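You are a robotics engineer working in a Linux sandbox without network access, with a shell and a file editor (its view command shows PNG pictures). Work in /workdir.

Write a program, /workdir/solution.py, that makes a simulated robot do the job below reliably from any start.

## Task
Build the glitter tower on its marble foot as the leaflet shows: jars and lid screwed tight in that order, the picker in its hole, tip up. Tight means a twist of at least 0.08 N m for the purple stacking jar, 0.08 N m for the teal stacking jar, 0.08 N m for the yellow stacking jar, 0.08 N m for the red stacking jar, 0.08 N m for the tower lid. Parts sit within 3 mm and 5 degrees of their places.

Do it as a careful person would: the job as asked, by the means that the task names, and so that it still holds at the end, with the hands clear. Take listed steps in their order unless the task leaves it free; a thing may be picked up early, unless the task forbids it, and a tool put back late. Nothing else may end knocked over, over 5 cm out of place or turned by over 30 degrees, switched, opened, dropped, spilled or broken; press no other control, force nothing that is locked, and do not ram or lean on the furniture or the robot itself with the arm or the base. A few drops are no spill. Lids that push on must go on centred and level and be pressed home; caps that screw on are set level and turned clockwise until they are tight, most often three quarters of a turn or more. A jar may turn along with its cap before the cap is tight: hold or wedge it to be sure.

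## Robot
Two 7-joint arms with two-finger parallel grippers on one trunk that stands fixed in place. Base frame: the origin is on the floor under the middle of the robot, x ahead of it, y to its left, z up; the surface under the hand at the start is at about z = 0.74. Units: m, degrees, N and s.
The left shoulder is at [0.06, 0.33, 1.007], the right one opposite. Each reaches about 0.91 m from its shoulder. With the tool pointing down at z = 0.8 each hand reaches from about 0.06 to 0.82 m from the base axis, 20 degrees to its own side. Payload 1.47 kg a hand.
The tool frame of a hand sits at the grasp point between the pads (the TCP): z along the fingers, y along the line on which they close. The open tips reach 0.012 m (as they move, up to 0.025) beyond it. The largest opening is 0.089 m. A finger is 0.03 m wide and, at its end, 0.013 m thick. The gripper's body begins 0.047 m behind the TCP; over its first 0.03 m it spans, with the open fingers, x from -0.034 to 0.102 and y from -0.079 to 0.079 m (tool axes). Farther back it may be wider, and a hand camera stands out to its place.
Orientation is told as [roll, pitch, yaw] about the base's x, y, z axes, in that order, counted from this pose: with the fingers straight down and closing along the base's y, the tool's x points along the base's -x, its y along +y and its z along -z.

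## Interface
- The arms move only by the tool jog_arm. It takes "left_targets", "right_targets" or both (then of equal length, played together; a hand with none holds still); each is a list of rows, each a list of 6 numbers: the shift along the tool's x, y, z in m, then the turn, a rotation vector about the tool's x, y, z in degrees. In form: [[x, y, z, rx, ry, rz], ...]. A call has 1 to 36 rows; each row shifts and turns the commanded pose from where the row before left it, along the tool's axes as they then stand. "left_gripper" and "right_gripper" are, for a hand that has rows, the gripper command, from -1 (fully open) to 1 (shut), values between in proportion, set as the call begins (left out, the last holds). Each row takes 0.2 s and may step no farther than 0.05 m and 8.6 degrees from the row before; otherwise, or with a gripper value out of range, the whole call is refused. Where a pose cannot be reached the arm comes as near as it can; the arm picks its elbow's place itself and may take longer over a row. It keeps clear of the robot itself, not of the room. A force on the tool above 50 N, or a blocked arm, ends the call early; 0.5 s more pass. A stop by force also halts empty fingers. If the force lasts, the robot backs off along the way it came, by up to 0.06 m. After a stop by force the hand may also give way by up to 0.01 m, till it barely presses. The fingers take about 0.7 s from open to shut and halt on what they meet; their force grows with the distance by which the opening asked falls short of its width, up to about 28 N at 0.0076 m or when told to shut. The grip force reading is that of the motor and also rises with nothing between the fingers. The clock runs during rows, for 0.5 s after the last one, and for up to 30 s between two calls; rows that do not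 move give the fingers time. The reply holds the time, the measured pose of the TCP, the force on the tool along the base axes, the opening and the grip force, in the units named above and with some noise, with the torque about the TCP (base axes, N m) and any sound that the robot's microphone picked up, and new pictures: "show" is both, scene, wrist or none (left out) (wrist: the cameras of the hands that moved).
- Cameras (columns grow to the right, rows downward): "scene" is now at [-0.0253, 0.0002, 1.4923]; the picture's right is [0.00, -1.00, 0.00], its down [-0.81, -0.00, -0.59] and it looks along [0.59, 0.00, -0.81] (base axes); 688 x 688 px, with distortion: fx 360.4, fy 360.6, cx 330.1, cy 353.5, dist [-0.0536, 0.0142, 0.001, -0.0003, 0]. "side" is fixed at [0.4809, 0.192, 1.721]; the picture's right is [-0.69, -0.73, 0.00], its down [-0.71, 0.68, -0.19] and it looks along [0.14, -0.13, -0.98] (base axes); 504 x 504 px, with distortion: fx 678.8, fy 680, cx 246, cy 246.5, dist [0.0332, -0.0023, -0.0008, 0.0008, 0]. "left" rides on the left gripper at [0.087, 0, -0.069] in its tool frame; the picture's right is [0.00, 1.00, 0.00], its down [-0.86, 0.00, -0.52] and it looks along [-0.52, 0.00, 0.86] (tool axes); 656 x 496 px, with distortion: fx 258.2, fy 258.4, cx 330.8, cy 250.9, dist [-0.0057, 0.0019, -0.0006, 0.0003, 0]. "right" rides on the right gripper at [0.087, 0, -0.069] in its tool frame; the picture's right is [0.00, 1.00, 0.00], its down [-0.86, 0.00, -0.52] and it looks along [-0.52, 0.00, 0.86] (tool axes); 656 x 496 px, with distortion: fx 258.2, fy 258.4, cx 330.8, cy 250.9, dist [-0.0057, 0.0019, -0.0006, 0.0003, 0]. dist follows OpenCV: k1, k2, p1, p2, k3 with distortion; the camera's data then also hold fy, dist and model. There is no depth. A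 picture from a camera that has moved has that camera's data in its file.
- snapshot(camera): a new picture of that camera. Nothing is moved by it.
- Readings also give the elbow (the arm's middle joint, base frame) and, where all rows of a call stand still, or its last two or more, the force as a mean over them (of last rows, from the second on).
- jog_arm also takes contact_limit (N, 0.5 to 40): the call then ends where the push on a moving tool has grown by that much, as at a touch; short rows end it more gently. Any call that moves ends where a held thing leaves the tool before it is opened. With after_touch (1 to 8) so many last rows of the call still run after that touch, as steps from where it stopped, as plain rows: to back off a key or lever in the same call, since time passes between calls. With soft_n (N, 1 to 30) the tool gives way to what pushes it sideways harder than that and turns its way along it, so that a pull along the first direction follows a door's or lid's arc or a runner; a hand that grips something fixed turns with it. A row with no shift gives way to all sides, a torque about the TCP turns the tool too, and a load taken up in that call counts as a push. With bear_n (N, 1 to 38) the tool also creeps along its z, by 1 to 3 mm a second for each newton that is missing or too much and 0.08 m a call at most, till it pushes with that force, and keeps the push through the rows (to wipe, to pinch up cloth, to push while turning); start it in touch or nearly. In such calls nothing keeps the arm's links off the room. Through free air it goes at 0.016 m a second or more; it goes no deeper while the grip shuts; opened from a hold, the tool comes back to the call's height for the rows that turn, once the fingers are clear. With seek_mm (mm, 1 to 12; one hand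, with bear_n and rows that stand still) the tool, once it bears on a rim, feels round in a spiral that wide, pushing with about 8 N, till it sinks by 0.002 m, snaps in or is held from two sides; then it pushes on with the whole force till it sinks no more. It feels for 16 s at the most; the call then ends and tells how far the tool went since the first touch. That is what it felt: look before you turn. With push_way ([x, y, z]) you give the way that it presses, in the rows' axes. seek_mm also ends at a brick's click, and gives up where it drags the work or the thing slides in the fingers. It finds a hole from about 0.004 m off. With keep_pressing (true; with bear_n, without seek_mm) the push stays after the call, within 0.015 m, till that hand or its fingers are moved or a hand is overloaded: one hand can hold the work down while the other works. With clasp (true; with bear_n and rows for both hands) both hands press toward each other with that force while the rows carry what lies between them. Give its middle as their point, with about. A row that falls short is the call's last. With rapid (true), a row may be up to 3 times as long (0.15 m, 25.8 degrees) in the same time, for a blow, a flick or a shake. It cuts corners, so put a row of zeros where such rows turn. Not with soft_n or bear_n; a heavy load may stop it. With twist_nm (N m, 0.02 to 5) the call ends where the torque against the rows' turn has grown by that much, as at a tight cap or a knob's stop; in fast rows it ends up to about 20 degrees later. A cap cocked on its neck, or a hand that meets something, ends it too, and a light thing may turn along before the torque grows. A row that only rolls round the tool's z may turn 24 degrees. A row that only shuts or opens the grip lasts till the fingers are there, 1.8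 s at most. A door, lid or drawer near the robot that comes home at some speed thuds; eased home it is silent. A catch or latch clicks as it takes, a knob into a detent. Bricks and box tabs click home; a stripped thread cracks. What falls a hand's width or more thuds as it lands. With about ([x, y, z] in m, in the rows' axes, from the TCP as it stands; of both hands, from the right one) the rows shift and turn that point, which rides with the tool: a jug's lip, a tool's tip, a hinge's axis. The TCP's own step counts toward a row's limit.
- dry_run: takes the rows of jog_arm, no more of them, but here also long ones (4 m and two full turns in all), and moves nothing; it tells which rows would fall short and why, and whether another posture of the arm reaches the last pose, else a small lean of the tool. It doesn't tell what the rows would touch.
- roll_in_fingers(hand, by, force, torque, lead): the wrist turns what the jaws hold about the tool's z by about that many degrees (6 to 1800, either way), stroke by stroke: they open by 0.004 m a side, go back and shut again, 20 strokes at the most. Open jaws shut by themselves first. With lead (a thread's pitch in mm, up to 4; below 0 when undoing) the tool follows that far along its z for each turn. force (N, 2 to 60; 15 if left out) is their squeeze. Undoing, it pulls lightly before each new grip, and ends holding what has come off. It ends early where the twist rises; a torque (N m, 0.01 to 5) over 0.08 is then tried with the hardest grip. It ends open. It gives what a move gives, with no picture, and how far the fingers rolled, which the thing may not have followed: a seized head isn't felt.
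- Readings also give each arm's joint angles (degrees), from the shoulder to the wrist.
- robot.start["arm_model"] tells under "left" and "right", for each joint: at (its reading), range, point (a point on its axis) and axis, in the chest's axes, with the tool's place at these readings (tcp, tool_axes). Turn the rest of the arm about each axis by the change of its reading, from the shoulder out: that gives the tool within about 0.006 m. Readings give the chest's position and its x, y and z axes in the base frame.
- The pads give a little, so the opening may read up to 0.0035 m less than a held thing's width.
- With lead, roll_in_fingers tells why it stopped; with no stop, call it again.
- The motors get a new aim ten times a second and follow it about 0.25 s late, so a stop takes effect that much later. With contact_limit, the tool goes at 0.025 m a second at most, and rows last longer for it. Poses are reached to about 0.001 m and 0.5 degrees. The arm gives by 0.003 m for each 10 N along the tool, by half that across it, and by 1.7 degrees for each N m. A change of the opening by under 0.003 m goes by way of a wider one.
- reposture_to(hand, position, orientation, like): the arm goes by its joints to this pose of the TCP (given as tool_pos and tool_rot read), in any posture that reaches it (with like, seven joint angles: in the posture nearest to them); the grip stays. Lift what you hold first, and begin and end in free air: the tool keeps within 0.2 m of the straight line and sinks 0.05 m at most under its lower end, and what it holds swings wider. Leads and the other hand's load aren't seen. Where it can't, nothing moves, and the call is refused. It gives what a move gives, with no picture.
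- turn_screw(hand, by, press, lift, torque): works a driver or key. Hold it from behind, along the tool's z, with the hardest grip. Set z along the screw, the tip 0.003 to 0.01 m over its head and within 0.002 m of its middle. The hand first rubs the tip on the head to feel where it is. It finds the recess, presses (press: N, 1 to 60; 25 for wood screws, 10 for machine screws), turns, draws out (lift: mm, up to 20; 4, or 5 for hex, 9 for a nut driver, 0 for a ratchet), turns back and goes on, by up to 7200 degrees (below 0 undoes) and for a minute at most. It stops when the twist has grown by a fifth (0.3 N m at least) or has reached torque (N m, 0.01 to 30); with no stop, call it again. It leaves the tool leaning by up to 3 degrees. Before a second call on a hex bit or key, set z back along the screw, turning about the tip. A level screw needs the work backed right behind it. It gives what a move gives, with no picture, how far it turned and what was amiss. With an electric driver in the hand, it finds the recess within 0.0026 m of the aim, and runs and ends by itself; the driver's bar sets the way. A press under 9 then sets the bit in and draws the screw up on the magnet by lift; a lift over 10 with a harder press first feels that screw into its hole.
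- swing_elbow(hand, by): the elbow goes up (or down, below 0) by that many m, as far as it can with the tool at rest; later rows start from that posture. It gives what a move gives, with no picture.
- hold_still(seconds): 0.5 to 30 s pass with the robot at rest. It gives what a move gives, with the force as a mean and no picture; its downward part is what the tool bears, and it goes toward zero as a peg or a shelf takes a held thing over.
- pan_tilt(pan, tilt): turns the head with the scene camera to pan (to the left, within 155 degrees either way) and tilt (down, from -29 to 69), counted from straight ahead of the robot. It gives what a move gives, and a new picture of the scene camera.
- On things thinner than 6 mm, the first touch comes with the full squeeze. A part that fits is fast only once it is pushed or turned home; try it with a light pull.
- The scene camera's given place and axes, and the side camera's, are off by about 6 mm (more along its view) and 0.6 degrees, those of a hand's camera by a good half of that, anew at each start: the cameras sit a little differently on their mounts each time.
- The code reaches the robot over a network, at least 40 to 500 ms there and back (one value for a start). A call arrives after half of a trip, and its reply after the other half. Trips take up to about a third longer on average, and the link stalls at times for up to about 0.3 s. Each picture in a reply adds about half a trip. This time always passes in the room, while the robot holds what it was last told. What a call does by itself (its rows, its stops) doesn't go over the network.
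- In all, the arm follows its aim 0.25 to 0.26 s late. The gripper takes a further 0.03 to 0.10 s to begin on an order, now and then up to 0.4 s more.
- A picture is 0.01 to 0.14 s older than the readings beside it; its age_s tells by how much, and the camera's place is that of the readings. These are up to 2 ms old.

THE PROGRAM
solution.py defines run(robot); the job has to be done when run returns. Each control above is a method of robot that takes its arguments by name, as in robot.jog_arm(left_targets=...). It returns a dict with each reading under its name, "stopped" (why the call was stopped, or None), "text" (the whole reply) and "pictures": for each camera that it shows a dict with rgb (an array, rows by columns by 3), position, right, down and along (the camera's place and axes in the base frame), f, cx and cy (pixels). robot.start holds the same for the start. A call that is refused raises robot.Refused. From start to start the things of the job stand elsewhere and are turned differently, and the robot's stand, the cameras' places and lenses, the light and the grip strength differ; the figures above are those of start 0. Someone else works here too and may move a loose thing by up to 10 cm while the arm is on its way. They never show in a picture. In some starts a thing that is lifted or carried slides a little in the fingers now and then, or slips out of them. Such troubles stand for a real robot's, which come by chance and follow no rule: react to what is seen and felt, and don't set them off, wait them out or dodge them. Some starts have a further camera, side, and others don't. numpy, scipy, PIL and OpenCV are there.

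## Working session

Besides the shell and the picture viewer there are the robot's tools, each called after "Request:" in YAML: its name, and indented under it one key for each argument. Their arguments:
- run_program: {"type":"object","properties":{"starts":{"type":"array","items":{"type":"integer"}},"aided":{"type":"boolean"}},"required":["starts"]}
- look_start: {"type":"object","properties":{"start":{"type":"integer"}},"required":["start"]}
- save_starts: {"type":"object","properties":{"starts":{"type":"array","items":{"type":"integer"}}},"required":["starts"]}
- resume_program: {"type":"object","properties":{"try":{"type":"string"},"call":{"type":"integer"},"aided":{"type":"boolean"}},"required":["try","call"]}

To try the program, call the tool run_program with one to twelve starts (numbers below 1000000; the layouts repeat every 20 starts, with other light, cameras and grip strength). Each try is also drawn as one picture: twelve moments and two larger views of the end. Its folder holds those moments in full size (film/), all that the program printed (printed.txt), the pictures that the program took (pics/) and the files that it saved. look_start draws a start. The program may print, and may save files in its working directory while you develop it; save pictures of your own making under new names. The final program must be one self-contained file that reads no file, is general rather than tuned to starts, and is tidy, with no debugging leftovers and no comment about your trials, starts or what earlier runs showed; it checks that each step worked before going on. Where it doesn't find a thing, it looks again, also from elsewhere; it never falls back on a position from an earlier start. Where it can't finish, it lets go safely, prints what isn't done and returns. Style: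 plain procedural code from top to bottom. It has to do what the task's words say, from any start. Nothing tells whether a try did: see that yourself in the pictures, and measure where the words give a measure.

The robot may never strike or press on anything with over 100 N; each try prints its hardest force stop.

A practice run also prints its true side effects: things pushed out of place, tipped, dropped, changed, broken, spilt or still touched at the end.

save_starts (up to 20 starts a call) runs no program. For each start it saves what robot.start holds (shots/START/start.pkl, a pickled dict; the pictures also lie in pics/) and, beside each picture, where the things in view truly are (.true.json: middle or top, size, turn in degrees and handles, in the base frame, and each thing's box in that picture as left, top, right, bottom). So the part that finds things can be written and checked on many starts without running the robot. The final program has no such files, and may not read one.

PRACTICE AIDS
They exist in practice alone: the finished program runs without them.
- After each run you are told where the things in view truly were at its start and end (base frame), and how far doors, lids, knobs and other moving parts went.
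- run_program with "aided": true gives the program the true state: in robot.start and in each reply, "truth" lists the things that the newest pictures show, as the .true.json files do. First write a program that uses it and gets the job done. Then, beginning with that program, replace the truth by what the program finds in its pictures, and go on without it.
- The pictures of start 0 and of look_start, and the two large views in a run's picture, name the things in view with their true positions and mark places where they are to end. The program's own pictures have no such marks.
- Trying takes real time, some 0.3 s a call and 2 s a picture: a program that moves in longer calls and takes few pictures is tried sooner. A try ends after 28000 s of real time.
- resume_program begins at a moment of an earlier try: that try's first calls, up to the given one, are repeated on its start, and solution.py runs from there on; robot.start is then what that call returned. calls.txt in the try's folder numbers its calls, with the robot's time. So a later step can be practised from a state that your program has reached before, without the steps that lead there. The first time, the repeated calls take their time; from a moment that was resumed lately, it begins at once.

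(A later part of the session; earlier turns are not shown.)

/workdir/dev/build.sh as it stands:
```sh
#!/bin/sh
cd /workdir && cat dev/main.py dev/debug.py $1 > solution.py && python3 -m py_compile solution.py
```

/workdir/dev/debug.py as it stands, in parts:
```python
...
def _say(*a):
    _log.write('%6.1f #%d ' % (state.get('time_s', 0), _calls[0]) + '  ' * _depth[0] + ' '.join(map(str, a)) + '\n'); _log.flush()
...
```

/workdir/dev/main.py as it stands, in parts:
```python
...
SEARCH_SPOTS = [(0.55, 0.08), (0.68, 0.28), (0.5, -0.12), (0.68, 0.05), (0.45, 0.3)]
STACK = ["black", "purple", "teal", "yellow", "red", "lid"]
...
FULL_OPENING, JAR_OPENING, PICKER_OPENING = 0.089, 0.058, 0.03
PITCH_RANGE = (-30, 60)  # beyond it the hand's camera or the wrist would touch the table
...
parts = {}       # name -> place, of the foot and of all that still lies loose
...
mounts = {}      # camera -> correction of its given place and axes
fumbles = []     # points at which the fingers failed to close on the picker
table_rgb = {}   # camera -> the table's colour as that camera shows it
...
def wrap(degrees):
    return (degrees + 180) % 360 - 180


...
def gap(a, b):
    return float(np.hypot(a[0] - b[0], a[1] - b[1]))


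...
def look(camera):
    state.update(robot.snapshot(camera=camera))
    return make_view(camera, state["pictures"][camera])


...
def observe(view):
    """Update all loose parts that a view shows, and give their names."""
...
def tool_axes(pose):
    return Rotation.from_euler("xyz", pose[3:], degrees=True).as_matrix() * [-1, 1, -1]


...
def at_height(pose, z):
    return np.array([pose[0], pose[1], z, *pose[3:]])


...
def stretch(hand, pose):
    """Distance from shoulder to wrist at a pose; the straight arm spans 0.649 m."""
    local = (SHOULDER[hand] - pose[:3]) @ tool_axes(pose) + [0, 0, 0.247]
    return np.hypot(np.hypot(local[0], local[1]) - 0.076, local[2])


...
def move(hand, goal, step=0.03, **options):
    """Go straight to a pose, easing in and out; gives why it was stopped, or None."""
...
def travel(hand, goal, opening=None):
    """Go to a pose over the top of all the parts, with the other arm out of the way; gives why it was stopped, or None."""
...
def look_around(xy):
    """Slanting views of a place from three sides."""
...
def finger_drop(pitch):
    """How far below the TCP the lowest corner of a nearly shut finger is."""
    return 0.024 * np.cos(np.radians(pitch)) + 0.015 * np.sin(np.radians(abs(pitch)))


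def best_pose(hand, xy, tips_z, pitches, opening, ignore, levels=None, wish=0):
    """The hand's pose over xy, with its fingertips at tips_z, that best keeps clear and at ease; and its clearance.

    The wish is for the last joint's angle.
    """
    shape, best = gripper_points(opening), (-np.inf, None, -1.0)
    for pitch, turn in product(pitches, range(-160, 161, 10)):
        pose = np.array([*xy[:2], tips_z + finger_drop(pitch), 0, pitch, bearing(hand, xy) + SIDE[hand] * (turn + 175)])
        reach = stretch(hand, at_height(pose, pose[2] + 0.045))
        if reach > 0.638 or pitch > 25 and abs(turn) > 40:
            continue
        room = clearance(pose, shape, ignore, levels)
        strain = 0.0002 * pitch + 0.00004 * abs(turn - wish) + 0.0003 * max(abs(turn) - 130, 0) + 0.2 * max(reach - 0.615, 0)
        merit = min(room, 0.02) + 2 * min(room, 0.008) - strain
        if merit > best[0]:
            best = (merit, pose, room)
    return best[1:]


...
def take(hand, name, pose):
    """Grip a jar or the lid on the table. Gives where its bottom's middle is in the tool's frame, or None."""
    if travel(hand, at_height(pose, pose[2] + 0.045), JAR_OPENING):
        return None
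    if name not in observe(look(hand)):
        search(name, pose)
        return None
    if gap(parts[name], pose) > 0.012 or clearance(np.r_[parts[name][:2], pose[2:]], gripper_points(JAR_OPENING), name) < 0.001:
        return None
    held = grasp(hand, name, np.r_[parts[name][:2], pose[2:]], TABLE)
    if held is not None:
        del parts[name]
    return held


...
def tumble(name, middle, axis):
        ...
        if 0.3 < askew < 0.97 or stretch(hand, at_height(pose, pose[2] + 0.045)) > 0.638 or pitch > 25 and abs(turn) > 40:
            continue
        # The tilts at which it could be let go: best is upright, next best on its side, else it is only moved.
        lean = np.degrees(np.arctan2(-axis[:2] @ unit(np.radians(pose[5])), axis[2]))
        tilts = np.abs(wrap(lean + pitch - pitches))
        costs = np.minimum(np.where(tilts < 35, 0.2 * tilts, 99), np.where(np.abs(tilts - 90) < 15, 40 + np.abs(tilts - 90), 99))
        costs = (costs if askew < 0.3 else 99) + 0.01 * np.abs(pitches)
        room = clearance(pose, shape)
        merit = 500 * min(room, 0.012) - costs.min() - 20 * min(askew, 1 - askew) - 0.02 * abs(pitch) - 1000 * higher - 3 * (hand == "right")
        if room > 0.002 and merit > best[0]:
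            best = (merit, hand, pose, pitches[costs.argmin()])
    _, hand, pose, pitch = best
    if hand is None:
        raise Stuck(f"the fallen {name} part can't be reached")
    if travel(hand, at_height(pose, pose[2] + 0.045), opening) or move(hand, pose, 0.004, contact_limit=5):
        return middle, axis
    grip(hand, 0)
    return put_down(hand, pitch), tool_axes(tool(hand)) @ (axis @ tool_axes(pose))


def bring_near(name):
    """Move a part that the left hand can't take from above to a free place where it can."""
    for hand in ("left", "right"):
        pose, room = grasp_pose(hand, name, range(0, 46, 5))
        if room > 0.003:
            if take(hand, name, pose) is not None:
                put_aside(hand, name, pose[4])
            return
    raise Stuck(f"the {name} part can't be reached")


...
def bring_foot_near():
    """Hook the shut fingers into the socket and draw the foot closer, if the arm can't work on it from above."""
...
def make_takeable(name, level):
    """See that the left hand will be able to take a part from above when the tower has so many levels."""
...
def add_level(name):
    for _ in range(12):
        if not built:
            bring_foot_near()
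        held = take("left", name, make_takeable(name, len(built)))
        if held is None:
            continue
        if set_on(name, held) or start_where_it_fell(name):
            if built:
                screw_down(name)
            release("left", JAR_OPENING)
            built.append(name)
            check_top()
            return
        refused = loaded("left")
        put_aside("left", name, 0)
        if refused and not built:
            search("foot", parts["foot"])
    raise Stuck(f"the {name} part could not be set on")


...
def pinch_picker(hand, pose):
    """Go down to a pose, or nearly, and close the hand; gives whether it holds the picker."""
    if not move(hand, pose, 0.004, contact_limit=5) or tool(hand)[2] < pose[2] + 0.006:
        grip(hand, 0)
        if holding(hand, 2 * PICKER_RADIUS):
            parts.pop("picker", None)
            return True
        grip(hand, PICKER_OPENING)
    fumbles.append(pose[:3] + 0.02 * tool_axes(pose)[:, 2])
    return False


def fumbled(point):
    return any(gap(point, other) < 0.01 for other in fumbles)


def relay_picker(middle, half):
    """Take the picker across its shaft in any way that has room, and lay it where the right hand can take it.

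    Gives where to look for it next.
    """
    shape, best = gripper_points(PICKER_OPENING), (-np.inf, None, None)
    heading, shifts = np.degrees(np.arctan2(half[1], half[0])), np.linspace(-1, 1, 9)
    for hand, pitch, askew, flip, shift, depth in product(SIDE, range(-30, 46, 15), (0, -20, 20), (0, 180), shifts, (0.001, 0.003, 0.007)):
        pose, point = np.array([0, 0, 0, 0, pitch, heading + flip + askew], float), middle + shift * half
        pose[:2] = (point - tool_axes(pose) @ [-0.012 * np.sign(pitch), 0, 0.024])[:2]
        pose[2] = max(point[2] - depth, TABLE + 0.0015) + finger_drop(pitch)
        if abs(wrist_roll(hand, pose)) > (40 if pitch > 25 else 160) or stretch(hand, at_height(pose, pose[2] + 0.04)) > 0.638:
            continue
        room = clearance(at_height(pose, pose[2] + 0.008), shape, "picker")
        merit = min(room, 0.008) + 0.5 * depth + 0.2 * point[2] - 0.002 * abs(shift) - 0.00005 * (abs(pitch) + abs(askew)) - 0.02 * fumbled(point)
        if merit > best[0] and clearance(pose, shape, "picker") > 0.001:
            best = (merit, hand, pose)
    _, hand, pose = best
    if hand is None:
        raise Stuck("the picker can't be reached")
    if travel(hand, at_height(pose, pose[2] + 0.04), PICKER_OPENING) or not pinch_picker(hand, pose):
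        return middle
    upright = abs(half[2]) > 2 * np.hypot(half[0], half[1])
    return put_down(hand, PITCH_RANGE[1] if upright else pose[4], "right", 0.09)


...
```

View /workdir/v/lay.png

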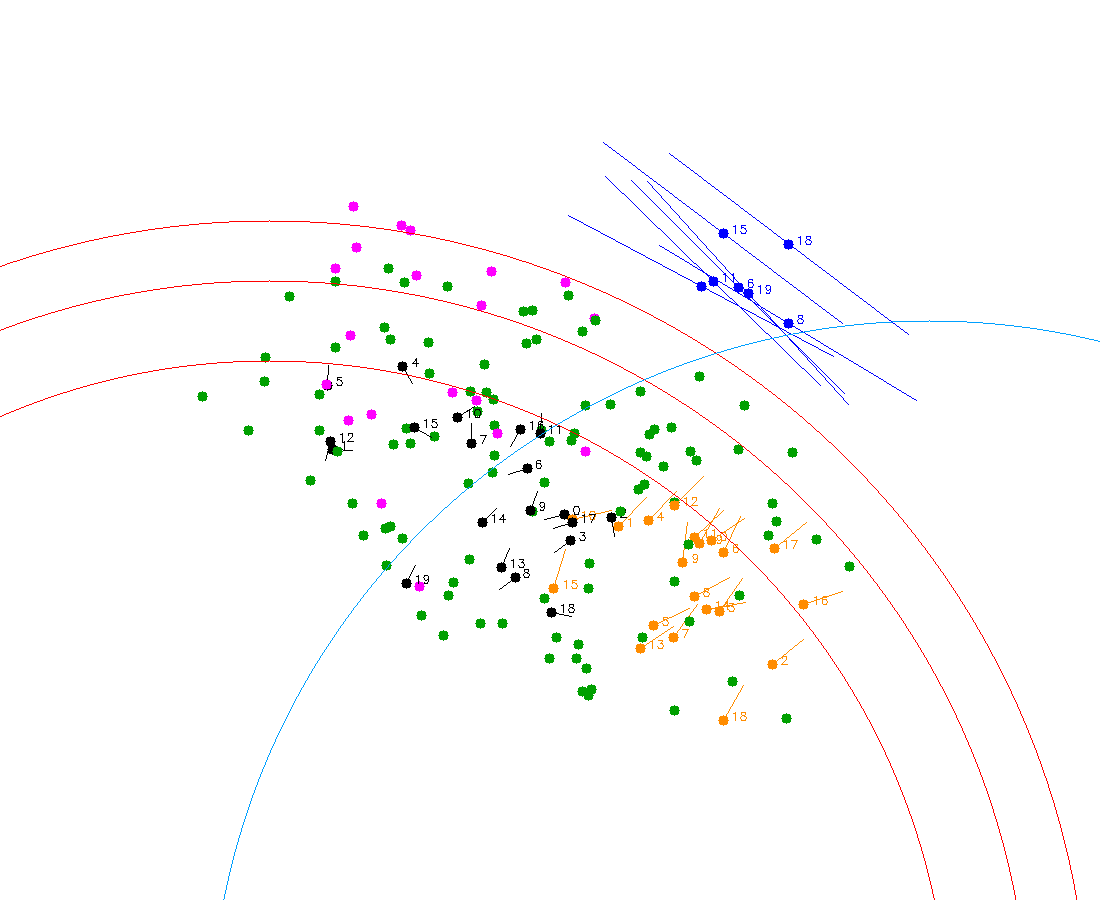

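```bash
cd /workdir; python3 - <<'EOF'
p='dev/main.py'; s=open(p).read()
def rep(a,b,n=1):
    global s
    assert s.count(a)==n, (s.count(a), a)
    s=s.replace(a,b)
rep('''    for hand in ("left", "right"):
        pose, room = grasp_pose(hand, name, range(0, 46, 5))
''','''    for pitches, hand in product((range(0, 46, 5), range(50, PITCH_RANGE[1] + 1, 5)), ("left", "right")):
        pose, room = grasp_pose(hand, name, pitches)
''')
open(p,'w').write(s)
EOF
cat > dev/x4.py <<'EOF'

# ---- experiment: force the steep grasps
_gp = grasp_pose
def grasp_pose(hand, name, pitches, levels=None):
    if levels is None:
        p = _gp(hand, name, [60 if name in ('lid', 'black') else 55], None)
        if p[1] > 0.003: return p
    return _gp(hand, name, pitches, levels)
def build():
    bring_foot_near()
    for level, name in enumerate(STACK):
        make_takeable(name, level)
    for name in STACK:
        _say('CHECK', name, parts[name])
    look_around(SEARCH_SPOTS[0])
EOF
sh dev/build.sh dev/x4.py; cd dev; python3 - <<'EOF'
import main as m,numpy as np
for pitch in (0,30,45,50,55,60):
    r=0.6
    while m.stretch('left',np.array([0.06+r,0.33,0.743+m.finger_drop(pitch)+0.045,0,pitch,175]))<0.638: r+=0.002
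    print(pitch,round(r,3))
EOF
```

```text
0 0.712
30 0.828
45 0.864
50 0.87
55 0.874
60 0.876
```

Request:
run_program:
  starts: [4,5,6,9]
  aided: true

```text
start 4: the program ran to its end; ended at 206 s after 108 calls; force stops 0; side effects: none; picture: runs/030_start4/film.png
truly, at the start (base frame, m): marble foot middle [0.734, 0.197, 0.751], turned -152.0 degrees; black stacking jar middle [0.789, 0.077, 0.756], turned -141.0 degrees; gem picker middle [0.58, -0.048, 0.758], turned -135.0 degrees; purple stacking jar middle [0.572, 0.215, 0.756], turned 116.0 degrees; teal stacking jar middle [0.597, -0.173, 0.756], turned 71.0 degrees; yellow stacking jar middle [0.67, 0.058, 0.756], turned 129.0 degrees; red stacking jar middle [0.724, -0.099, 0.756], turned 73.0 degrees; tower lid middle [0.832, 0.264, 0.747], turned -105.0 degrees; picker rest middle [0.573, -0.041, 0.749], turned -135.0 degrees
truly, at the end (base frame, m): marble foot middle [0.696, 0.202, 0.751], turned -143.0 degrees; black stacking jar middle [0.596, 0.11, 0.756], turned -75.0 degrees; gem picker middle [0.58, -0.048, 0.758], turned -135.0 degrees; purple stacking jar middle [0.572, 0.215, 0.756], turned 116.0 degrees; teal stacking jar middle [0.455, -0.025, 0.756], turned 73.0 degrees; yellow stacking jar middle [0.67, 0.058, 0.756], turned 129.0 degrees; red stacking jar middle [0.526, 0.075, 0.756], turned 77.0 degrees; tower lid middle [0.716, 0.339, 0.747], turned -99.0 degrees
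truly, parts that move: light switch rocker turns from -7 (shut) to 7 (open) degrees: 7 at the start, 7 to 7 on the way, 7 at the end
Done: the tower is screwed together and the picker stands in its hole.
cpu 168 30 built 0

start 5: the program ran to its end; ended at 154 s after 80 calls; force stops 0; side effects: none; picture: runs/030_start5/film.png
truly, at the start (base frame, m): marble foot middle [0.715, 0.272, 0.751], turned -1.0 degrees; black stacking jar middle [0.689, 0.123, 0.756], turned 50.0 degrees; gem picker middle [0.475, -0.053, 0.758], turned -155.0 degrees; purple stacking jar middle [0.537, 0.011, 0.756], turned 151.0 degrees; teal stacking jar middle [0.589, 0.067, 0.756], turned -179.0 degrees; yellow stacking jar middle [0.805, 0.032, 0.756], turned 129.0 degrees; red stacking jar middle [0.598, -0.075, 0.756], turned -45.0 degrees; tower lid middle [0.853, 0.244, 0.747], turned -152.0 degrees; picker rest middle [0.471, -0.045, 0.749], turned -155.0 degrees
truly, at the end (base frame, m): marble foot middle [0.699, 0.274, 0.751], turned -1.0 degrees; black stacking jar middle [0.689, 0.123, 0.756], turned 50.0 degrees; gem picker middle [0.475, -0.053, 0.758], turned -155.0 degrees; purple stacking jar middle [0.537, 0.011, 0.756], turned 151.0 degrees; teal stacking jar middle [0.589, 0.067, 0.756], turned -179.0 degrees; yellow stacking jar middle [0.609, 0.159, 0.756], turned 134.0 degrees; red stacking jar middle [0.598, -0.075, 0.756], turned -45.0 degrees; tower lid middle [0.717, 0.386, 0.747], turned -178.0 degrees
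Done: the tower is screwed together and the picker stands in its hole.
cpu 134 24 built 0

start 6: the program ran to its end; ended at 182 s after 90 calls; force stops 0; side effects: none; picture: runs/030_start6/film.png
truly, at the start (base frame, m): marble foot middle [0.632, 0.073, 0.751], turned 110.0 degrees; black stacking jar middle [0.671, -0.054, 0.756], turned -149.0 degrees; gem picker middle [0.548, -0.123, 0.758], turned -116.0 degrees; purple stacking jar middle [0.512, 0.012, 0.756], turned 101.0 degrees; teal stacking jar middle [0.442, 0.05, 0.756], turned 154.0 degrees; yellow stacking jar middle [0.818, 0.195, 0.756], turned -79.0 degrees; red stacking jar middle [0.727, 0.17, 0.756], turned -124.0 degrees; tower lid middle [0.795, 0.119, 0.747], turned -57.0 degrees; picker rest middle [0.539, -0.119, 0.749], turned -116.0 degrees; glitter tower leaflet middle [0.813, -0.138, 0.873], turned -135.0 degrees
truly, at the end (base frame, m): marble foot middle [0.632, 0.073, 0.751], turned 110.0 degrees; black stacking jar middle [0.501, 0.117, 0.756], turned -143.0 degrees; gem picker middle [0.548, -0.123, 0.758], turned -116.0 degrees; purple stacking jar middle [0.512, 0.012, 0.756], turned 101.0 degrees; teal stacking jar middle [0.442, 0.05, 0.756], turned 154.0 degrees; yellow stacking jar middle [0.718, 0.265, 0.756], turned -95.0 degrees; red stacking jar middle [0.727, 0.17, 0.756], turned -124.0 degrees; tower lid middle [0.641, 0.217, 0.747], turned -47.0 degrees
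Done: the tower is screwed together and the picker stands in its hole.
cpu 152 27 built 0

start 9: the program ran to its end; ended at 171 s after 104 calls; force stops 0; side effects: none; picture: runs/030_start9/film.png
truly, at the start (base frame, m): marble foot middle [0.59, 0.069, 0.751], turned -20.0 degrees; black stacking jar middle [0.709, -0.04, 0.756], turned -50.0 degrees; gem picker middle [0.538, -0.083, 0.758], turned -96.0 degrees; purple stacking jar middle [0.411, 0.009, 0.756], turned 176.0 degrees; teal stacking jar middle [0.664, 0.165, 0.756], turned -61.0 degrees; yellow stacking jar middle [0.695, -0.144, 0.756], turned -25.0 degrees; red stacking jar middle [0.736, 0.116, 0.756], turned -26.0 degrees; tower lid middle [0.782, 0.006, 0.747], turned 22.0 degrees; picker rest middle [0.528, -0.082, 0.749], turned -96.0 degrees
truly, at the end (base frame, m): marble foot middle [0.494, 0.054, 0.751], turned -30.0 degrees; black stacking jar middle [0.577, 0.195, 0.756], turned -45.0 degrees; gem picker middle [0.538, -0.083, 0.758], turned -96.0 degrees; purple stacking jar middle [0.411, 0.009, 0.756], turned 176.0 degrees; teal stacking jar middle [0.664, 0.165, 0.756], turned -61.0 degrees; yellow stacking jar middle [0.49, -0.172, 0.756], turned -87.0 degrees; red stacking jar middle [0.734, 0.122, 0.756], turned -27.0 degrees; tower lid middle [0.782, 0.006, 0.747], turned 22.0 degrees
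truly, parts that move: light switch rocker turns from -7 (shut) to 7 (open) degrees: 7 at the start, 7 to 7 on the way, 7 at the end
Not done: black, purple, teal, yellow, red, lid, picker not in place, because the lid part could not be brought within reach.
cpu 162 34 built 0
```

```bash
cd /workdir; sed -n '/> bring_foot_near/,$p' runs/030_start9/trace.txt | grep "TRUE\|> take\|< take\|!!\|> put_d\|= observe\|fit_round" | sed 's/ T\[[^]]*\]//' | cut -c1-200 | head -50
```

```text
  43.5 #30   > take left black [0.7088 -0.0408 0.7760 0.0000 60 155]
  62.4 #34     = observe black[0.7082 -0.0405 -0.0000] lid[0.7808 0.0049 -0.0000] yellow[0.6934 -0.1441 -0.0000]
  64.5 #36     = fit_round {..} black [0.7082 -0.0405 0.7760 0.0000 60 155] 0.7400 -> [0.7080 -0.0406 0.0000]
  68.8 #38   < take [-0.0306 0.0000 0.0183]
  68.8 #38     > put_down left 60.0000
  74.1 #42       jog_ l n22 [0.5755,0.1954,0.7759] r[-0.2,60.1,160.3] F[0.0,0.4,0.7] w0.0396 g26.7 q[18,44,-7,142,-10,-67,5] {'contact_limit': 3} !! stopped in row 13 (left hand): the force on the too
  79.8 #44   > take left yellow [0.6934 -0.1441 0.7711 0.0000 55 148]
  85.5 #48        TRUE marble foot [0.494, 0.054, 0.751] 0 -30.0
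  85.5 #48        TRUE black stacking jar [0.577, 0.195, 0.756] 0 -45.0
  85.5 #48     = observe lid[0.7811 0.0053 0.0000] yellow[0.6937 -0.1439 0.0000]
  88.1 #50     = fit_round {..} yellow [0.6937 -0.1439 0.7711 0.0000 55 148] 0.7400 -> [0.6937 -0.1439 -0.0000]
  92.3 #52   < take [-0.0244 -0.0000 0.0187]
  92.3 #52     > put_down left 55.0000
  98.5 #56       jog_ l n22 [0.4897,-0.1698,0.771] r[-0.1,55.0,85.8] F[0.5,0.1,0.3] w0.0394 g26.8 q[-16,83,64,104,-51,11,-43] {'contact_limit': 3} !! stopped in row 15 (left hand): the force on the to
 104.7 #58   > take left lid [0.7811 0.0053 0.7680 0.0000 60 111]
 111.8 #63        TRUE yellow stacking jar [0.49, -0.172, 0.756] 0 -87.0
 111.8 #63     = observe lid[0.7811 0.0065 0.0000]
 114.3 #65     = fit_round {..} lid [0.7811 0.0065 0.7680 0.0000 60 111] 0.7400 -> [0.7814 0.0064 -0.0000]
 114.3 #66     jog_ l n9 [0.7802,0.0052,0.774] r[-0.2,59.5,110.7] F[-0.4,0.1,0.3] w0.058 g0.0 q[-12,80,53,66,14,22,-89] {'contact_limit': 6} !! stopped in row 9 (left hand): the force on the tool chan
 117.2 #66   < take None
 117.2 #66   > take left lid [0.7811 0.0065 0.7680 0.0000 60 111]
 118.4 #68        TRUE red stacking jar [0.735, 0.118, 0.756] 0 -26.0
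 118.4 #68     = observe lid[0.7815 0.0062 0.0000]
 120.8 #70     = fit_round {..} lid [0.7815 0.0062 0.7680 0.0000 60 111] 0.7400 -> [0.7815 0.0063 0.0000]
 120.8 #71     jog_ l n9 [0.7826,0.0061,0.7745] r[-0.1,60.0,110.9] F[-0.2,0.6,0.5] w0.058 g0.0 q[-12,80,54,66,13,22,-90] {'contact_limit': 6} !! stopped in row 9 (left hand): the force on the tool cha
 123.8 #71   < take None
 123.8 #71   > take left lid [0.7815 0.0062 0.7680 0.0000 60 111]
 124.9 #73     = observe lid[0.7815 0.0061 0.0000]
 127.5 #75     = fit_round {..} lid [0.7815 0.0061 0.7680 0.0000 60 111] 0.7400 -> [0.7815 0.0064 0.0000]
 127.5 #76     jog_ l n9 [0.7806,0.0074,0.7744] r[0.0,60.0,110.9] F[0.7,-0.3,0.7] w0.058 g0.0 q[-13,80,54,67,13,22,-90] {'contact_limit': 6} !! stopped in row 9 (left hand): the force on the tool chan
 130.4 #76   < take None
 130.4 #76   > take left lid [0.7815 0.0061 0.7680 0.0000 60 111]
 131.7 #78        TRUE red stacking jar [0.734, 0.119, 0.756] 0 -27.0
 131.7 #78     = observe lid[0.7816 0.0062 0.0000]
 134.1 #80     = fit_round {..} lid [0.7816 0.0062 0.7680 0.0000 60 111] 0.7400 -> [0.7815 0.0063 0.0000]
 134.1 #81     jog_ l n9 [0.7814,0.0069,0.7735] r[0.0,59.9,110.9] F[-0.5,-0.9,1.2] w0.058 g0.1 q[-13,80,54,66,13,22,-89] {'contact_limit': 6} !! stopped in row 9 (left hand): the force on the tool cha
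 137.1 #81   < take None
 137.1 #81   > take left lid [0.7816 0.0062 0.7680 0.0000 60 111]
 138.3 #83        TRUE red stacking jar [0.734, 0.12, 0.756] 0 -27.0
 138.3 #83     = observe lid[0.7814 0.0065 0.0000]
 141.1 #85     = fit_round {..} lid [0.7814 0.0065 0.7680 0.0000 60 111] 0.7400 -> [0.7815 0.0065 -0.0000]
 141.1 #86     jog_ l n9 [0.7809,0.0062,0.7726] r[-0.1,59.6,110.9] F[0.3,-0.3,1.0] w0.058 g0.1 q[-12,81,54,66,12,22,-89] {'contact_limit': 6} !! stopped in row 9 (left hand): the force on the tool cha
 144.1 #86   < take None
 144.1 #86   > take left lid [0.7814 0.0065 0.7680 0.0000 60 111]
 145.4 #88        TRUE red stacking jar [0.734, 0.121, 0.756] 0 -27.0
 145.4 #88     = observe lid[0.7816 0.0063 0.0000]
 148.0 #90     = fit_round {..} lid [0.7816 0.0063 0.7680 0.0000 60 111] 0.7400 -> [0.7814 0.0066 0.0000]
 148.0 #91     jog_ l n9 [0.781,0.0068,0.7727] r[0.0,59.7,110.9] F[0.0,-0.1,0.5] w0.058 g0.0 q[-13,81,54,66,12,22,-89] {'contact_limit': 6} !! stopped in row 9 (left hand): the force on the tool chang
 150.9 #91   < take None
 150.9 #91   > take left lid [0.7816 0.0063 0.7680 0.0000 60 111]
```

```bash
cd /workdir; python3 - <<'EOF'
p='dev/main.py'; s=open(p).read()
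def rep(a,b,n=1):
    global s
    assert s.count(a)==n, (s.count(a), a)
    s=s.replace(a,b)
rep('''    for pitches, hand in product((range(0, 46, 5), range(50, PITCH_RANGE[1] + 1, 5)), ("left", "right")):
        pose, room = grasp_pose(hand, name, pitches)
''','''    for hand in ("left", "right"):
        pose, room = grasp_pose(hand, name, range(0, 46, 5))
''')
rep("fumbles = []     # points at which the fingers failed to close on the picker","fumbles = []     # poses at which a grip has failed")
rep('''    fumbles.append(pose[:3] + 0.02 * tool_axes(pose)[:, 2])
    return False


def fumbled(point):
    return any(gap(point, other) < 0.01 for other in fumbles)
''','''    fumbles.append(pose)
    return False
''')
rep("- 0.02 * fumbled(point)","- 0.01 * fumbled(pose)")
rep('''def best_pose(hand, xy,''','''def fumbled(pose):
    """How often a grip has failed at this place with the fingers closing along much the same line."""
    return sum(gap(pose, other) < 0.01 and abs(wrap(2 * (pose[5] - other[5]))) < 50 for other in fumbles)


def best_pose(hand, xy,''')
rep("merit = min(room, 0.02) + 2 * min(room, 0.008) - strain\n","merit = min(room, 0.02) + 2 * min(room, 0.008) - strain - 0.01 * fumbled(pose)\n")
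rep('''    if travel(hand, at_height(pose, pose[2] + 0.045), JAR_OPENING):
        return None
    if name not in observe(look(hand)):''','''    if travel(hand, at_height(pose, pose[2] + 0.045), JAR_OPENING):
        fumbles.append(pose)
        return None
    if name not in observe(look(hand)):''')
rep('''    if held is not None:
        del parts[name]
    return held
''','''    if held is None:
        fumbles.append(pose)
    else:
        del parts[name]
    return held
''')
rep('''        merit = 500 * min(room, 0.012) - costs.min() - 20 * min(askew, 1 - askew) - 0.02 * abs(pitch) - 1000 * higher - 3 * (hand == "right")
''','''        strain = 20 * min(askew, 1 - askew) + 0.02 * abs(pitch) + 1000 * higher + 3 * (hand == "right")
        merit = 500 * min(room, 0.012) - costs.min() - strain - 25 * fumbled(pose)
''')
rep('''move(hand, pose, 0.004, contact_limit=5):
        return middle, axis
''','''move(hand, pose, 0.004, contact_limit=5):
        fumbles.append(pose)
        return middle, axis
''')
open(p,'w').write(s)
EOF
sh dev/build.sh
```

```text
(no output)
```

Request:
run_program:
  starts: [52,53,54,55,56,57,58,59,60,61,62,63]

```text
start 52: the program ran to its end; ended at 645 s after 333 calls; force stops 0; side effects: none; picture: runs/031_start52/film.png
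truly, at the start (base frame, m): marble foot middle [0.659, 0.269, 0.751], turned 163.0 degrees; black stacking jar middle [0.708, 0.114, 0.756], turned 130.0 degrees; gem picker middle [0.595, -0.075, 0.758], turned -135.0 degrees; purple stacking jar middle [0.769, 0.018, 0.756], turned -25.0 degrees; teal stacking jar middle [0.579, -0.177, 0.756], turned 86.0 degrees; yellow stacking jar middle [0.562, 0.197, 0.756], turned 62.0 degrees; red stacking jar middle [0.502, 0.055, 0.756], turned 31.0 degrees; tower lid middle [0.87, 0.191, 0.747], turned -30.0 degrees; picker rest middle [0.588, -0.068, 0.749], turned -135.0 degrees
truly, at the end (base frame, m): marble foot middle [0.659, 0.27, 0.751], turned 163.0 degrees; black stacking jar middle [0.679, 0.264, 0.769], turned 149.0 degrees; gem picker middle [0.62, 0.281, 0.802], turned 139.0 degrees; purple stacking jar middle [0.679, 0.264, 0.795], turned 145.0 degrees; teal stacking jar middle [0.679, 0.264, 0.821], turned -76.0 degrees; yellow stacking jar middle [0.679, 0.264, 0.848], turned -117.0 degrees; red stacking jar middle [0.679, 0.264, 0.874], turned -136.0 degrees; tower lid middle [0.679, 0.264, 0.891], turned 133.0 degrees
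Done: the tower is screwed together and the picker stands in its hole.
cpu 726 37 built 6

start 53: the program ran to its end; ended at 611 s after 370 calls; force stops 0; side effects: none; picture: runs/031_start53/film.png
truly, at the start (base frame, m): marble foot middle [0.533, 0.099, 0.751], turned -25.0 degrees; black stacking jar middle [0.67, 0.352, 0.756], turned -94.0 degrees; gem picker middle [0.452, -0.04, 0.758], turned -148.0 degrees; purple stacking jar middle [0.753, 0.264, 0.756], turned 4.0 degrees; teal stacking jar middle [0.659, 0.05, 0.756], turned -153.0 degrees; yellow stacking jar middle [0.696, -0.01, 0.756], turned 101.0 degrees; red stacking jar middle [0.656, 0.207, 0.756], turned -123.0 degrees; tower lid middle [0.894, 0.247, 0.747], turned 84.0 degrees; picker rest middle [0.447, -0.032, 0.749], turned -148.0 degrees
truly, at the end (base frame, m): marble foot middle [0.534, 0.098, 0.751], turned -25.0 degrees; black stacking jar middle [0.517, 0.107, 0.769], turned -154.0 degrees; gem picker middle [0.573, 0.08, 0.802], turned -25.0 degrees; purple stacking jar middle [0.517, 0.107, 0.795], turned 136.0 degrees; teal stacking jar middle [0.517, 0.107, 0.821], turned 6.0 degrees; yellow stacking jar middle [0.517, 0.107, 0.848], turned -85.0 degrees; red stacking jar middle [0.517, 0.107, 0.874], turned 34.0 degrees; tower lid middle [0.517, 0.107, 0.891], turned -97.0 degrees
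Done: the tower is screwed together and the picker stands in its hole.
cpu 733 43 built 6

start 54: the program ran to its end; ended at 540 s after 329 calls; force stops 0; side effects: none; picture: runs/031_start54/film.png
truly, at the start (base frame, m): marble foot middle [0.578, 0.118, 0.751], turned -47.0 degrees; black stacking jar middle [0.649, -0.09, 0.756], turned -53.0 degrees; gem picker middle [0.491, -0.106, 0.758], turned -170.0 degrees; purple stacking jar middle [0.709, 0.13, 0.756], turned 20.0 degrees; teal stacking jar middle [0.477, 0.098, 0.756], turned -151.0 degrees; yellow stacking jar middle [0.667, 0.026, 0.756], turned -27.0 degrees; red stacking jar middle [0.773, 0.216, 0.756], turned 123.0 degrees; tower lid middle [0.686, 0.229, 0.747], turned -117.0 degrees; picker rest middle [0.489, -0.097, 0.749], turned -170.0 degrees
truly, at the end (base frame, m): marble foot middle [0.579, 0.117, 0.751], turned -47.0 degrees; black stacking jar middle [0.566, 0.132, 0.769], turned -134.0 degrees; gem picker middle [0.607, 0.086, 0.802], turned -47.0 degrees; purple stacking jar middle [0.566, 0.132, 0.795], turned 151.0 degrees; teal stacking jar middle [0.566, 0.132, 0.821], turned 13.0 degrees; yellow stacking jar middle [0.566, 0.132, 0.848], turned 111.0 degrees; red stacking jar middle [0.566, 0.132, 0.874], turned -112.0 degrees; tower lid middle [0.566, 0.132, 0.891], turned 28.0 degrees
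Done: the tower is screwed together and the picker stands in its hole.
cpu 664 41 built 6

start 55: the program ran to its end; ended at 628 s after 330 calls; force stops 0; side effects: none; picture: runs/031_start55/film.png
truly, at the start (base frame, m): marble foot middle [0.673, 0.186, 0.751], turned -120.0 degrees; black stacking jar middle [0.673, -0.072, 0.756], turned -55.0 degrees; gem picker middle [0.512, 0.046, 0.758], turned -107.0 degrees; purple stacking jar middle [0.761, 0.064, 0.756], turned -109.0 degrees; teal stacking jar middle [0.597, 0.248, 0.756], turned 40.0 degrees; yellow stacking jar middle [0.719, 0.335, 0.756], turned -153.0 degrees; red stacking jar middle [0.505, -0.139, 0.756], turned 99.0 degrees; tower lid middle [0.875, 0.198, 0.747], turned -92.0 degrees; picker rest middle [0.503, 0.049, 0.749], turned -107.0 degrees
truly, at the end (base frame, m): marble foot middle [0.674, 0.186, 0.751], turned -121.0 degrees; black stacking jar middle [0.685, 0.203, 0.769], turned -75.0 degrees; gem picker middle [0.653, 0.15, 0.802], turned -120.0 degrees; purple stacking jar middle [0.685, 0.203, 0.795], turned 41.0 degrees; teal stacking jar middle [0.685, 0.203, 0.821], turned -179.0 degrees; yellow stacking jar middle [0.685, 0.203, 0.848], turned 57.0 degrees; red stacking jar middle [0.685, 0.203, 0.874], turned -64.0 degrees; tower lid middle [0.685, 0.203, 0.891], turned 124.0 degrees
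truly, parts that move: light switch rocker turns from -7 (shut) to 7 (open) degrees: 7 at the start, 7 to 7 on the way, 7 at the end
Done: the tower is screwed together and the picker stands in its hole.
cpu 696 39 built 6

start 56: the program ran to its end; ended at 619 s after 316 calls; force stops 0; side effects: none; picture: runs/031_start56/film.png
truly, at the start (base frame, m): marble foot middle [0.671, 0.08, 0.751], turned 152.0 degrees; black stacking jar middle [0.519, -0.075, 0.756], turned -87.0 degrees; gem picker middle [0.496, -0.204, 0.758], turned -162.0 degrees; purple stacking jar middle [0.463, 0.043, 0.756], turned -119.0 degrees; teal stacking jar middle [0.382, -0.186, 0.756], turned -34.0 degrees; yellow stacking jar middle [0.78, 0.005, 0.756], turned 51.0 degrees; red stacking jar middle [0.634, -0.064, 0.756], turned -64.0 degrees; tower lid middle [0.829, 0.109, 0.747], turned -142.0 degrees; picker rest middle [0.493, -0.195, 0.749], turned -162.0 degrees
truly, at the end (base frame, m): marble foot middle [0.671, 0.08, 0.751], turned 152.0 degrees; black stacking jar middle [0.689, 0.07, 0.769], turned -122.0 degrees; gem picker middle [0.634, 0.1, 0.802], turned 124.0 degrees; purple stacking jar middle [0.689, 0.07, 0.795], turned 20.0 degrees; teal stacking jar middle [0.689, 0.07, 0.821], turned 141.0 degrees; yellow stacking jar middle [0.689, 0.07, 0.848], turned -161.0 degrees; red stacking jar middle [0.689, 0.07, 0.874], turned 152.0 degrees; tower lid middle [0.689, 0.07, 0.891], turned 22.0 degrees
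Done: the tower is screwed together and the picker stands in its hole.
cpu 713 32 built 6

start 57: the program ran to its end; ended at 766 s after 370 calls; force stops 0; side effects: none; picture: runs/031_start57/film.png
truly, at the start (base frame, m): marble foot middle [0.578, 0.028, 0.751], turned 110.0 degrees; black stacking jar middle [0.648, -0.193, 0.756], turned -42.0 degrees; gem picker middle [0.552, -0.175, 0.758], turned -141.0 degrees; purple stacking jar middle [0.64, -0.096, 0.756], turned -42.0 degrees; teal stacking jar middle [0.701, 0.107, 0.756], turned -100.0 degrees; yellow stacking jar middle [0.479, -0.089, 0.756], turned 136.0 degrees; red stacking jar middle [0.534, -0.249, 0.756], turned 125.0 degrees; tower lid middle [0.818, 0.035, 0.747], turned -147.0 degrees; picker rest middle [0.546, -0.167, 0.749], turned -141.0 degrees
truly, at the end (base frame, m): marble foot middle [0.579, 0.028, 0.751], turned 110.0 degrees; black stacking jar middle [0.587, 0.009, 0.769], turned -63.0 degrees; gem picker middle [0.565, 0.067, 0.802], turned 109.0 degrees; purple stacking jar middle [0.587, 0.009, 0.795], turned 126.0 degrees; teal stacking jar middle [0.587, 0.009, 0.821], turned 37.0 degrees; yellow stacking jar middle [0.587, 0.009, 0.848], turned 44.0 degrees; red stacking jar middle [0.587, 0.009, 0.874], turned -27.0 degrees; tower lid middle [0.587, 0.009, 0.891], turned 49.0 degrees
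Done: the tower is screwed together and the picker stands in its hole.
cpu 800 45 built 6

start 58: the program ran to its end; ended at 541 s after 328 calls; force stops 0; side effects: none; picture: runs/031_start58/film.png
truly, at the start (base frame, m): marble foot middle [0.488, 0.048, 0.751], turned -104.0 degrees; black stacking jar middle [0.561, -0.216, 0.756], turned 43.0 degrees; gem picker middle [0.38, -0.123, 0.758], turned -120.0 degrees; purple stacking jar middle [0.556, -0.088, 0.756], turned 67.0 degrees; teal stacking jar middle [0.617, 0.132, 0.756], turned 117.0 degrees; yellow stacking jar middle [0.611, -0.038, 0.756], turned 168.0 degrees; red stacking jar middle [0.814, 0.152, 0.756], turned -57.0 degrees; tower lid middle [0.597, 0.219, 0.747], turned -158.0 degrees; picker rest middle [0.372, -0.118, 0.749], turned -120.0 degrees; glitter tower leaflet middle [0.856, -0.188, 0.873], turned -127.0 degrees
truly, at the end (base frame, m): marble foot middle [0.489, 0.047, 0.751], turned -104.0 degrees; black stacking jar middle [0.494, 0.067, 0.769], turned 42.0 degrees; gem picker middle [0.478, 0.006, 0.802], turned -104.0 degrees; purple stacking jar middle [0.494, 0.067, 0.795], turned -139.0 degrees; teal stacking jar middle [0.494, 0.067, 0.821], turned -103.0 degrees; yellow stacking jar middle [0.494, 0.067, 0.848], turned -26.0 degrees; red stacking jar middle [0.494, 0.067, 0.874], turned 94.0 degrees; tower lid middle [0.494, 0.067, 0.891], turned 0.0 degrees
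Done: the tower is screwed together and the picker stands in its hole.
cpu 667 37 built 6

start 59: the program ran to its end; ended at 695 s after 356 calls; force stops 0; side effects: none; picture: runs/031_start59/film.png
truly, at the start (base frame, m): marble foot middle [0.517, 0.194, 0.751], turned -29.0 degrees; black stacking jar middle [0.456, 0.022, 0.756], turned -176.0 degrees; gem picker middle [0.557, -0.099, 0.758], turned -120.0 degrees; purple stacking jar middle [0.79, 0.067, 0.756], turned 94.0 degrees; teal stacking jar middle [0.589, -0.02, 0.756], turned -87.0 degrees; yellow stacking jar middle [0.649, 0.262, 0.756], turned -148.0 degrees; red stacking jar middle [0.618, 0.055, 0.756], turned 148.0 degrees; tower lid middle [0.667, 0.103, 0.747], turned 172.0 degrees; picker rest middle [0.549, -0.094, 0.749], turned -120.0 degrees; glitter tower leaflet middle [0.807, -0.148, 0.873], turned -138.0 degrees
truly, at the end (base frame, m): marble foot middle [0.518, 0.193, 0.751], turned -29.0 degrees; black stacking jar middle [0.501, 0.203, 0.769], turned 152.0 degrees; gem picker middle [0.555, 0.173, 0.802], turned -29.0 degrees; purple stacking jar middle [0.501, 0.203, 0.795], turned -110.0 degrees; teal stacking jar middle [0.501, 0.203, 0.821], turned 57.0 degrees; yellow stacking jar middle [0.501, 0.203, 0.848], turned -18.0 degrees; red stacking jar middle [0.501, 0.203, 0.874], turned -40.0 degrees; tower lid middle [0.501, 0.203, 0.891], turned -26.0 degrees
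Done: the tower is screwed together and the picker stands in its hole.
cpu 730 48 built 6

start 60: the program ran to its end; ended at 724 s after 365 calls; force stops 0; side effects: none; picture: runs/031_start60/film.png
truly, at the start (base frame, m): marble foot middle [0.586, 0.036, 0.751], turned 107.0 degrees; black stacking jar middle [0.666, -0.049, 0.756], turned 24.0 degrees; gem picker middle [0.56, -0.111, 0.758], turned -147.0 degrees; purple stacking jar middle [0.574, 0.21, 0.756], turned -135.0 degrees; teal stacking jar middle [0.463, -0.042, 0.756], turned -117.0 degrees; yellow stacking jar middle [0.672, 0.194, 0.756], turned -79.0 degrees; red stacking jar middle [0.409, 0.018, 0.756], turned -154.0 degrees; tower lid middle [0.825, 0.184, 0.747], turned 106.0 degrees; picker rest middle [0.555, -0.103, 0.749], turned -147.0 degrees; light switch rocker middle [0.66, -0.519, 1.193], turned to 7.0 degrees (shut -7.0, open 7.0); glitter tower leaflet middle [0.86, -0.091, 0.873], turned -128.0 degrees
truly, at the end (base frame, m): marble foot middle [0.587, 0.035, 0.751], turned 108.0 degrees; black stacking jar middle [0.592, 0.016, 0.769], turned -100.0 degrees; gem picker middle [0.574, 0.075, 0.802], turned 107.0 degrees; purple stacking jar middle [0.592, 0.016, 0.795], turned -7.0 degrees; teal stacking jar middle [0.592, 0.016, 0.821], turned 139.0 degrees; yellow stacking jar middle [0.592, 0.016, 0.848], turned 61.0 degrees; red stacking jar middle [0.592, 0.016, 0.874], turned 23.0 degrees; tower lid middle [0.592, 0.016, 0.891], turned -73.0 degrees
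truly, parts that move: light switch rocker turns from -7 (shut) to 7 (open) degrees: 7 at the start, 7 to 7 on the way, 7 at the end
Done: the tower is screwed together and the picker stands in its hole.
cpu 780 44 built 6

start 61: the program ran to its end; ended at 667 s after 323 calls; force stops 0; side effects: none; picture: runs/031_start61/film.png
truly, at the start (base frame, m): marble foot middle [0.651, 0.267, 0.751], turned -94.0 degrees; black stacking jar middle [0.628, 0.108, 0.756], turned -130.0 degrees; gem picker middle [0.574, -0.018, 0.758], turned -135.0 degrees; purple stacking jar middle [0.804, 0.311, 0.756], turned 145.0 degrees; teal stacking jar middle [0.66, 0.029, 0.756], turned -38.0 degrees; yellow stacking jar middle [0.832, 0.212, 0.756], turned 3.0 degrees; red stacking jar middle [0.442, 0.024, 0.756], turned 85.0 degrees; tower lid middle [0.514, 0.181, 0.747], turned -93.0 degrees; picker rest middle [0.567, -0.011, 0.749], turned -135.0 degrees; glitter tower leaflet middle [0.814, -0.101, 0.873], turned -118.0 degrees
truly, at the end (base frame, m): marble foot middle [0.651, 0.267, 0.751], turned -94.0 degrees; black stacking jar middle [0.653, 0.287, 0.769], turned 168.0 degrees; gem picker middle [0.648, 0.225, 0.802], turned -93.0 degrees; purple stacking jar middle [0.653, 0.287, 0.795], turned -109.0 degrees; teal stacking jar middle [0.653, 0.287, 0.821], turned 85.0 degrees; yellow stacking jar middle [0.653, 0.287, 0.848], turned 111.0 degrees; red stacking jar middle [0.653, 0.287, 0.874], turned -126.0 degrees; tower lid middle [0.653, 0.287, 0.891], turned 51.0 degrees
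Done: the tower is screwed together and the picker stands in its hole.
cpu 741 33 built 6

start 62: the program ran to its end; ended at 566 s after 322 calls; force stops 0; side effects: none; picture: runs/031_start62/film.png
truly, at the start (base frame, m): marble foot middle [0.583, -0.011, 0.751], turned -171.0 degrees; black stacking jar middle [0.405, 0.012, 0.756], turned -11.0 degrees; gem picker middle [0.436, -0.172, 0.758], turned -143.0 degrees; purple stacking jar middle [0.645, 0.106, 0.756], turned -44.0 degrees; teal stacking jar middle [0.565, -0.168, 0.756], turned 34.0 degrees; yellow stacking jar middle [0.518, 0.146, 0.756], turned 74.0 degrees; red stacking jar middle [0.651, -0.138, 0.756], turned -95.0 degrees; tower lid middle [0.708, 0.147, 0.747], turned -173.0 degrees; picker rest middle [0.43, -0.164, 0.749], turned -143.0 degrees; light switch rocker middle [0.66, -0.59, 1.193], turned to 7.0 degrees (shut -7.0, open 7.0); glitter tower leaflet middle [0.86, -0.195, 0.873], turned -136.0 degrees
truly, at the end (base frame, m): marble foot middle [0.584, -0.011, 0.751], turned -171.0 degrees; black stacking jar middle [0.604, -0.009, 0.769], turned -31.0 degrees; gem picker middle [0.542, -0.018, 0.802], turned -172.0 degrees; purple stacking jar middle [0.604, -0.009, 0.795], turned 124.0 degrees; teal stacking jar middle [0.604, -0.009, 0.821], turned -155.0 degrees; yellow stacking jar middle [0.604, -0.009, 0.848], turned -133.0 degrees; red stacking jar middle [0.604, -0.009, 0.874], turned 93.0 degrees; tower lid middle [0.604, -0.009, 0.891], turned -12.0 degrees
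truly, parts that move: light switch rocker turns from -7 (shut) to 7 (open) degrees: 7 at the start, 7 to 7 on the way, 7 at the end
Done: the tower is screwed together and the picker stands in its hole.
cpu 638 32 built 6

start 63: the program ran to its end; ended at 550 s after 333 calls; force stops 0; side effects: none; picture: runs/031_start63/film.png
truly, at the start (base frame, m): marble foot middle [0.56, 0.029, 0.751], turned 128.0 degrees; black stacking jar middle [0.757, 0.073, 0.756], turned -124.0 degrees; gem picker middle [0.489, -0.119, 0.758], turned -126.0 degrees; purple stacking jar middle [0.743, 0.334, 0.756], turned -78.0 degrees; teal stacking jar middle [0.465, 0.156, 0.756], turned -28.0 degrees; yellow stacking jar middle [0.648, -0.04, 0.756], turned 118.0 degrees; red stacking jar middle [0.39, -0.075, 0.756], turned -58.0 degrees; tower lid middle [0.7, 0.124, 0.747], turned 104.0 degrees; picker rest middle [0.481, -0.114, 0.749], turned -126.0 degrees; glitter tower leaflet middle [0.819, -0.155, 0.873], turned -144.0 degrees
truly, at the end (base frame, m): marble foot middle [0.56, 0.029, 0.751], turned 128.0 degrees; black stacking jar middle [0.573, 0.012, 0.769], turned -175.0 degrees; gem picker middle [0.534, 0.062, 0.802], turned 116.0 degrees; purple stacking jar middle [0.573, 0.012, 0.795], turned 32.0 degrees; teal stacking jar middle [0.573, 0.012, 0.821], turned 121.0 degrees; yellow stacking jar middle [0.573, 0.012, 0.848], turned 23.0 degrees; red stacking jar middle [0.573, 0.012, 0.874], turned -168.0 degrees; tower lid middle [0.573, 0.012, 0.891], turned -97.0 degrees
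Done: the tower is screwed together and the picker stands in its hole.
cpu 647 32 built 6
```

```bash
cd /workdir; python3 dev/summ.py 031
```

```text
031_start52 pur:9/20N tea:3/21N yel:5/22N red:9/20N lid:5/15N | bring_near:purple search:purple bring_near:teal put_aside:teal bring_near:lid put_aside:lid
031_start53 pur:6/21N tea:6/22N yel:7/20N red:4/20N lid:8/16N | bring_near:yellow put_aside:yellow bring_near:lid put_aside:lid SLID@yellow put_aside:yellow SLID@red put_aside:red SLIP@lid put_aside:lid search:lid
031_start54 pur:9/21N tea:5/21N yel:8/21N red:8/21N lid:33/15N | bring_near:black put_aside:black bring_near:red put_aside:red bring_near:yellow put_aside:yellow
031_start55 pur:5/20N tea:7/19N yel:8/20N red:7/21N lid:9/16N | bring_near:black put_aside:black bring_near:purple put_aside:purple bring_near:lid put_aside:lid SLIP@None
031_start56 pur:12/20N tea:8/21N yel:6/20N red:9/20N lid:10/15N | bring_near:yellow put_aside:yellow bring_near:lid put_aside:lid
031_start57 pur:5/22N tea:4/22N yel:5/20N red:7/20N lid:6/15N | search:lid bring_near:black put_aside:black bring_near:purple put_aside:purple bring_near:red put_aside:red bring_near:lid put_aside:lid
031_start58 pur:9/20N tea:11/21N yel:6/21N red:7/20N lid:8/15N | bring_near:black bring_near:black put_aside:black bring_near:red put_aside:red SLID@teal put_aside:teal
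031_start59 pur:8/21N tea:8/20N yel:8/22N red:8/21N lid:30/15N | bring_near:purple put_aside:purple search:black put_aside:black search:foot
031_start60 pur:9/20N tea:6/20N yel:8/21N red:7/22N lid:10/16N | bring_near:black put_aside:black bring_near:lid put_aside:lid put_aside:black search:foot nothread@lid
031_start61 pur:5/21N tea:5/21N yel:7/20N red:9/20N lid:30/13N lid:28/14N | bring_near:purple search:purple bring_near:yellow put_aside:yellow
031_start62 pur:8/21N tea:6/20N yel:6/20N red:7/19N lid:8/16N | bring_near:red put_aside:red SLID@red put_aside:red
031_start63 pur:8/21N tea:5/20N yel:5/20N red:5/20N lid:11/16N | bring_near:black put_aside:black
```

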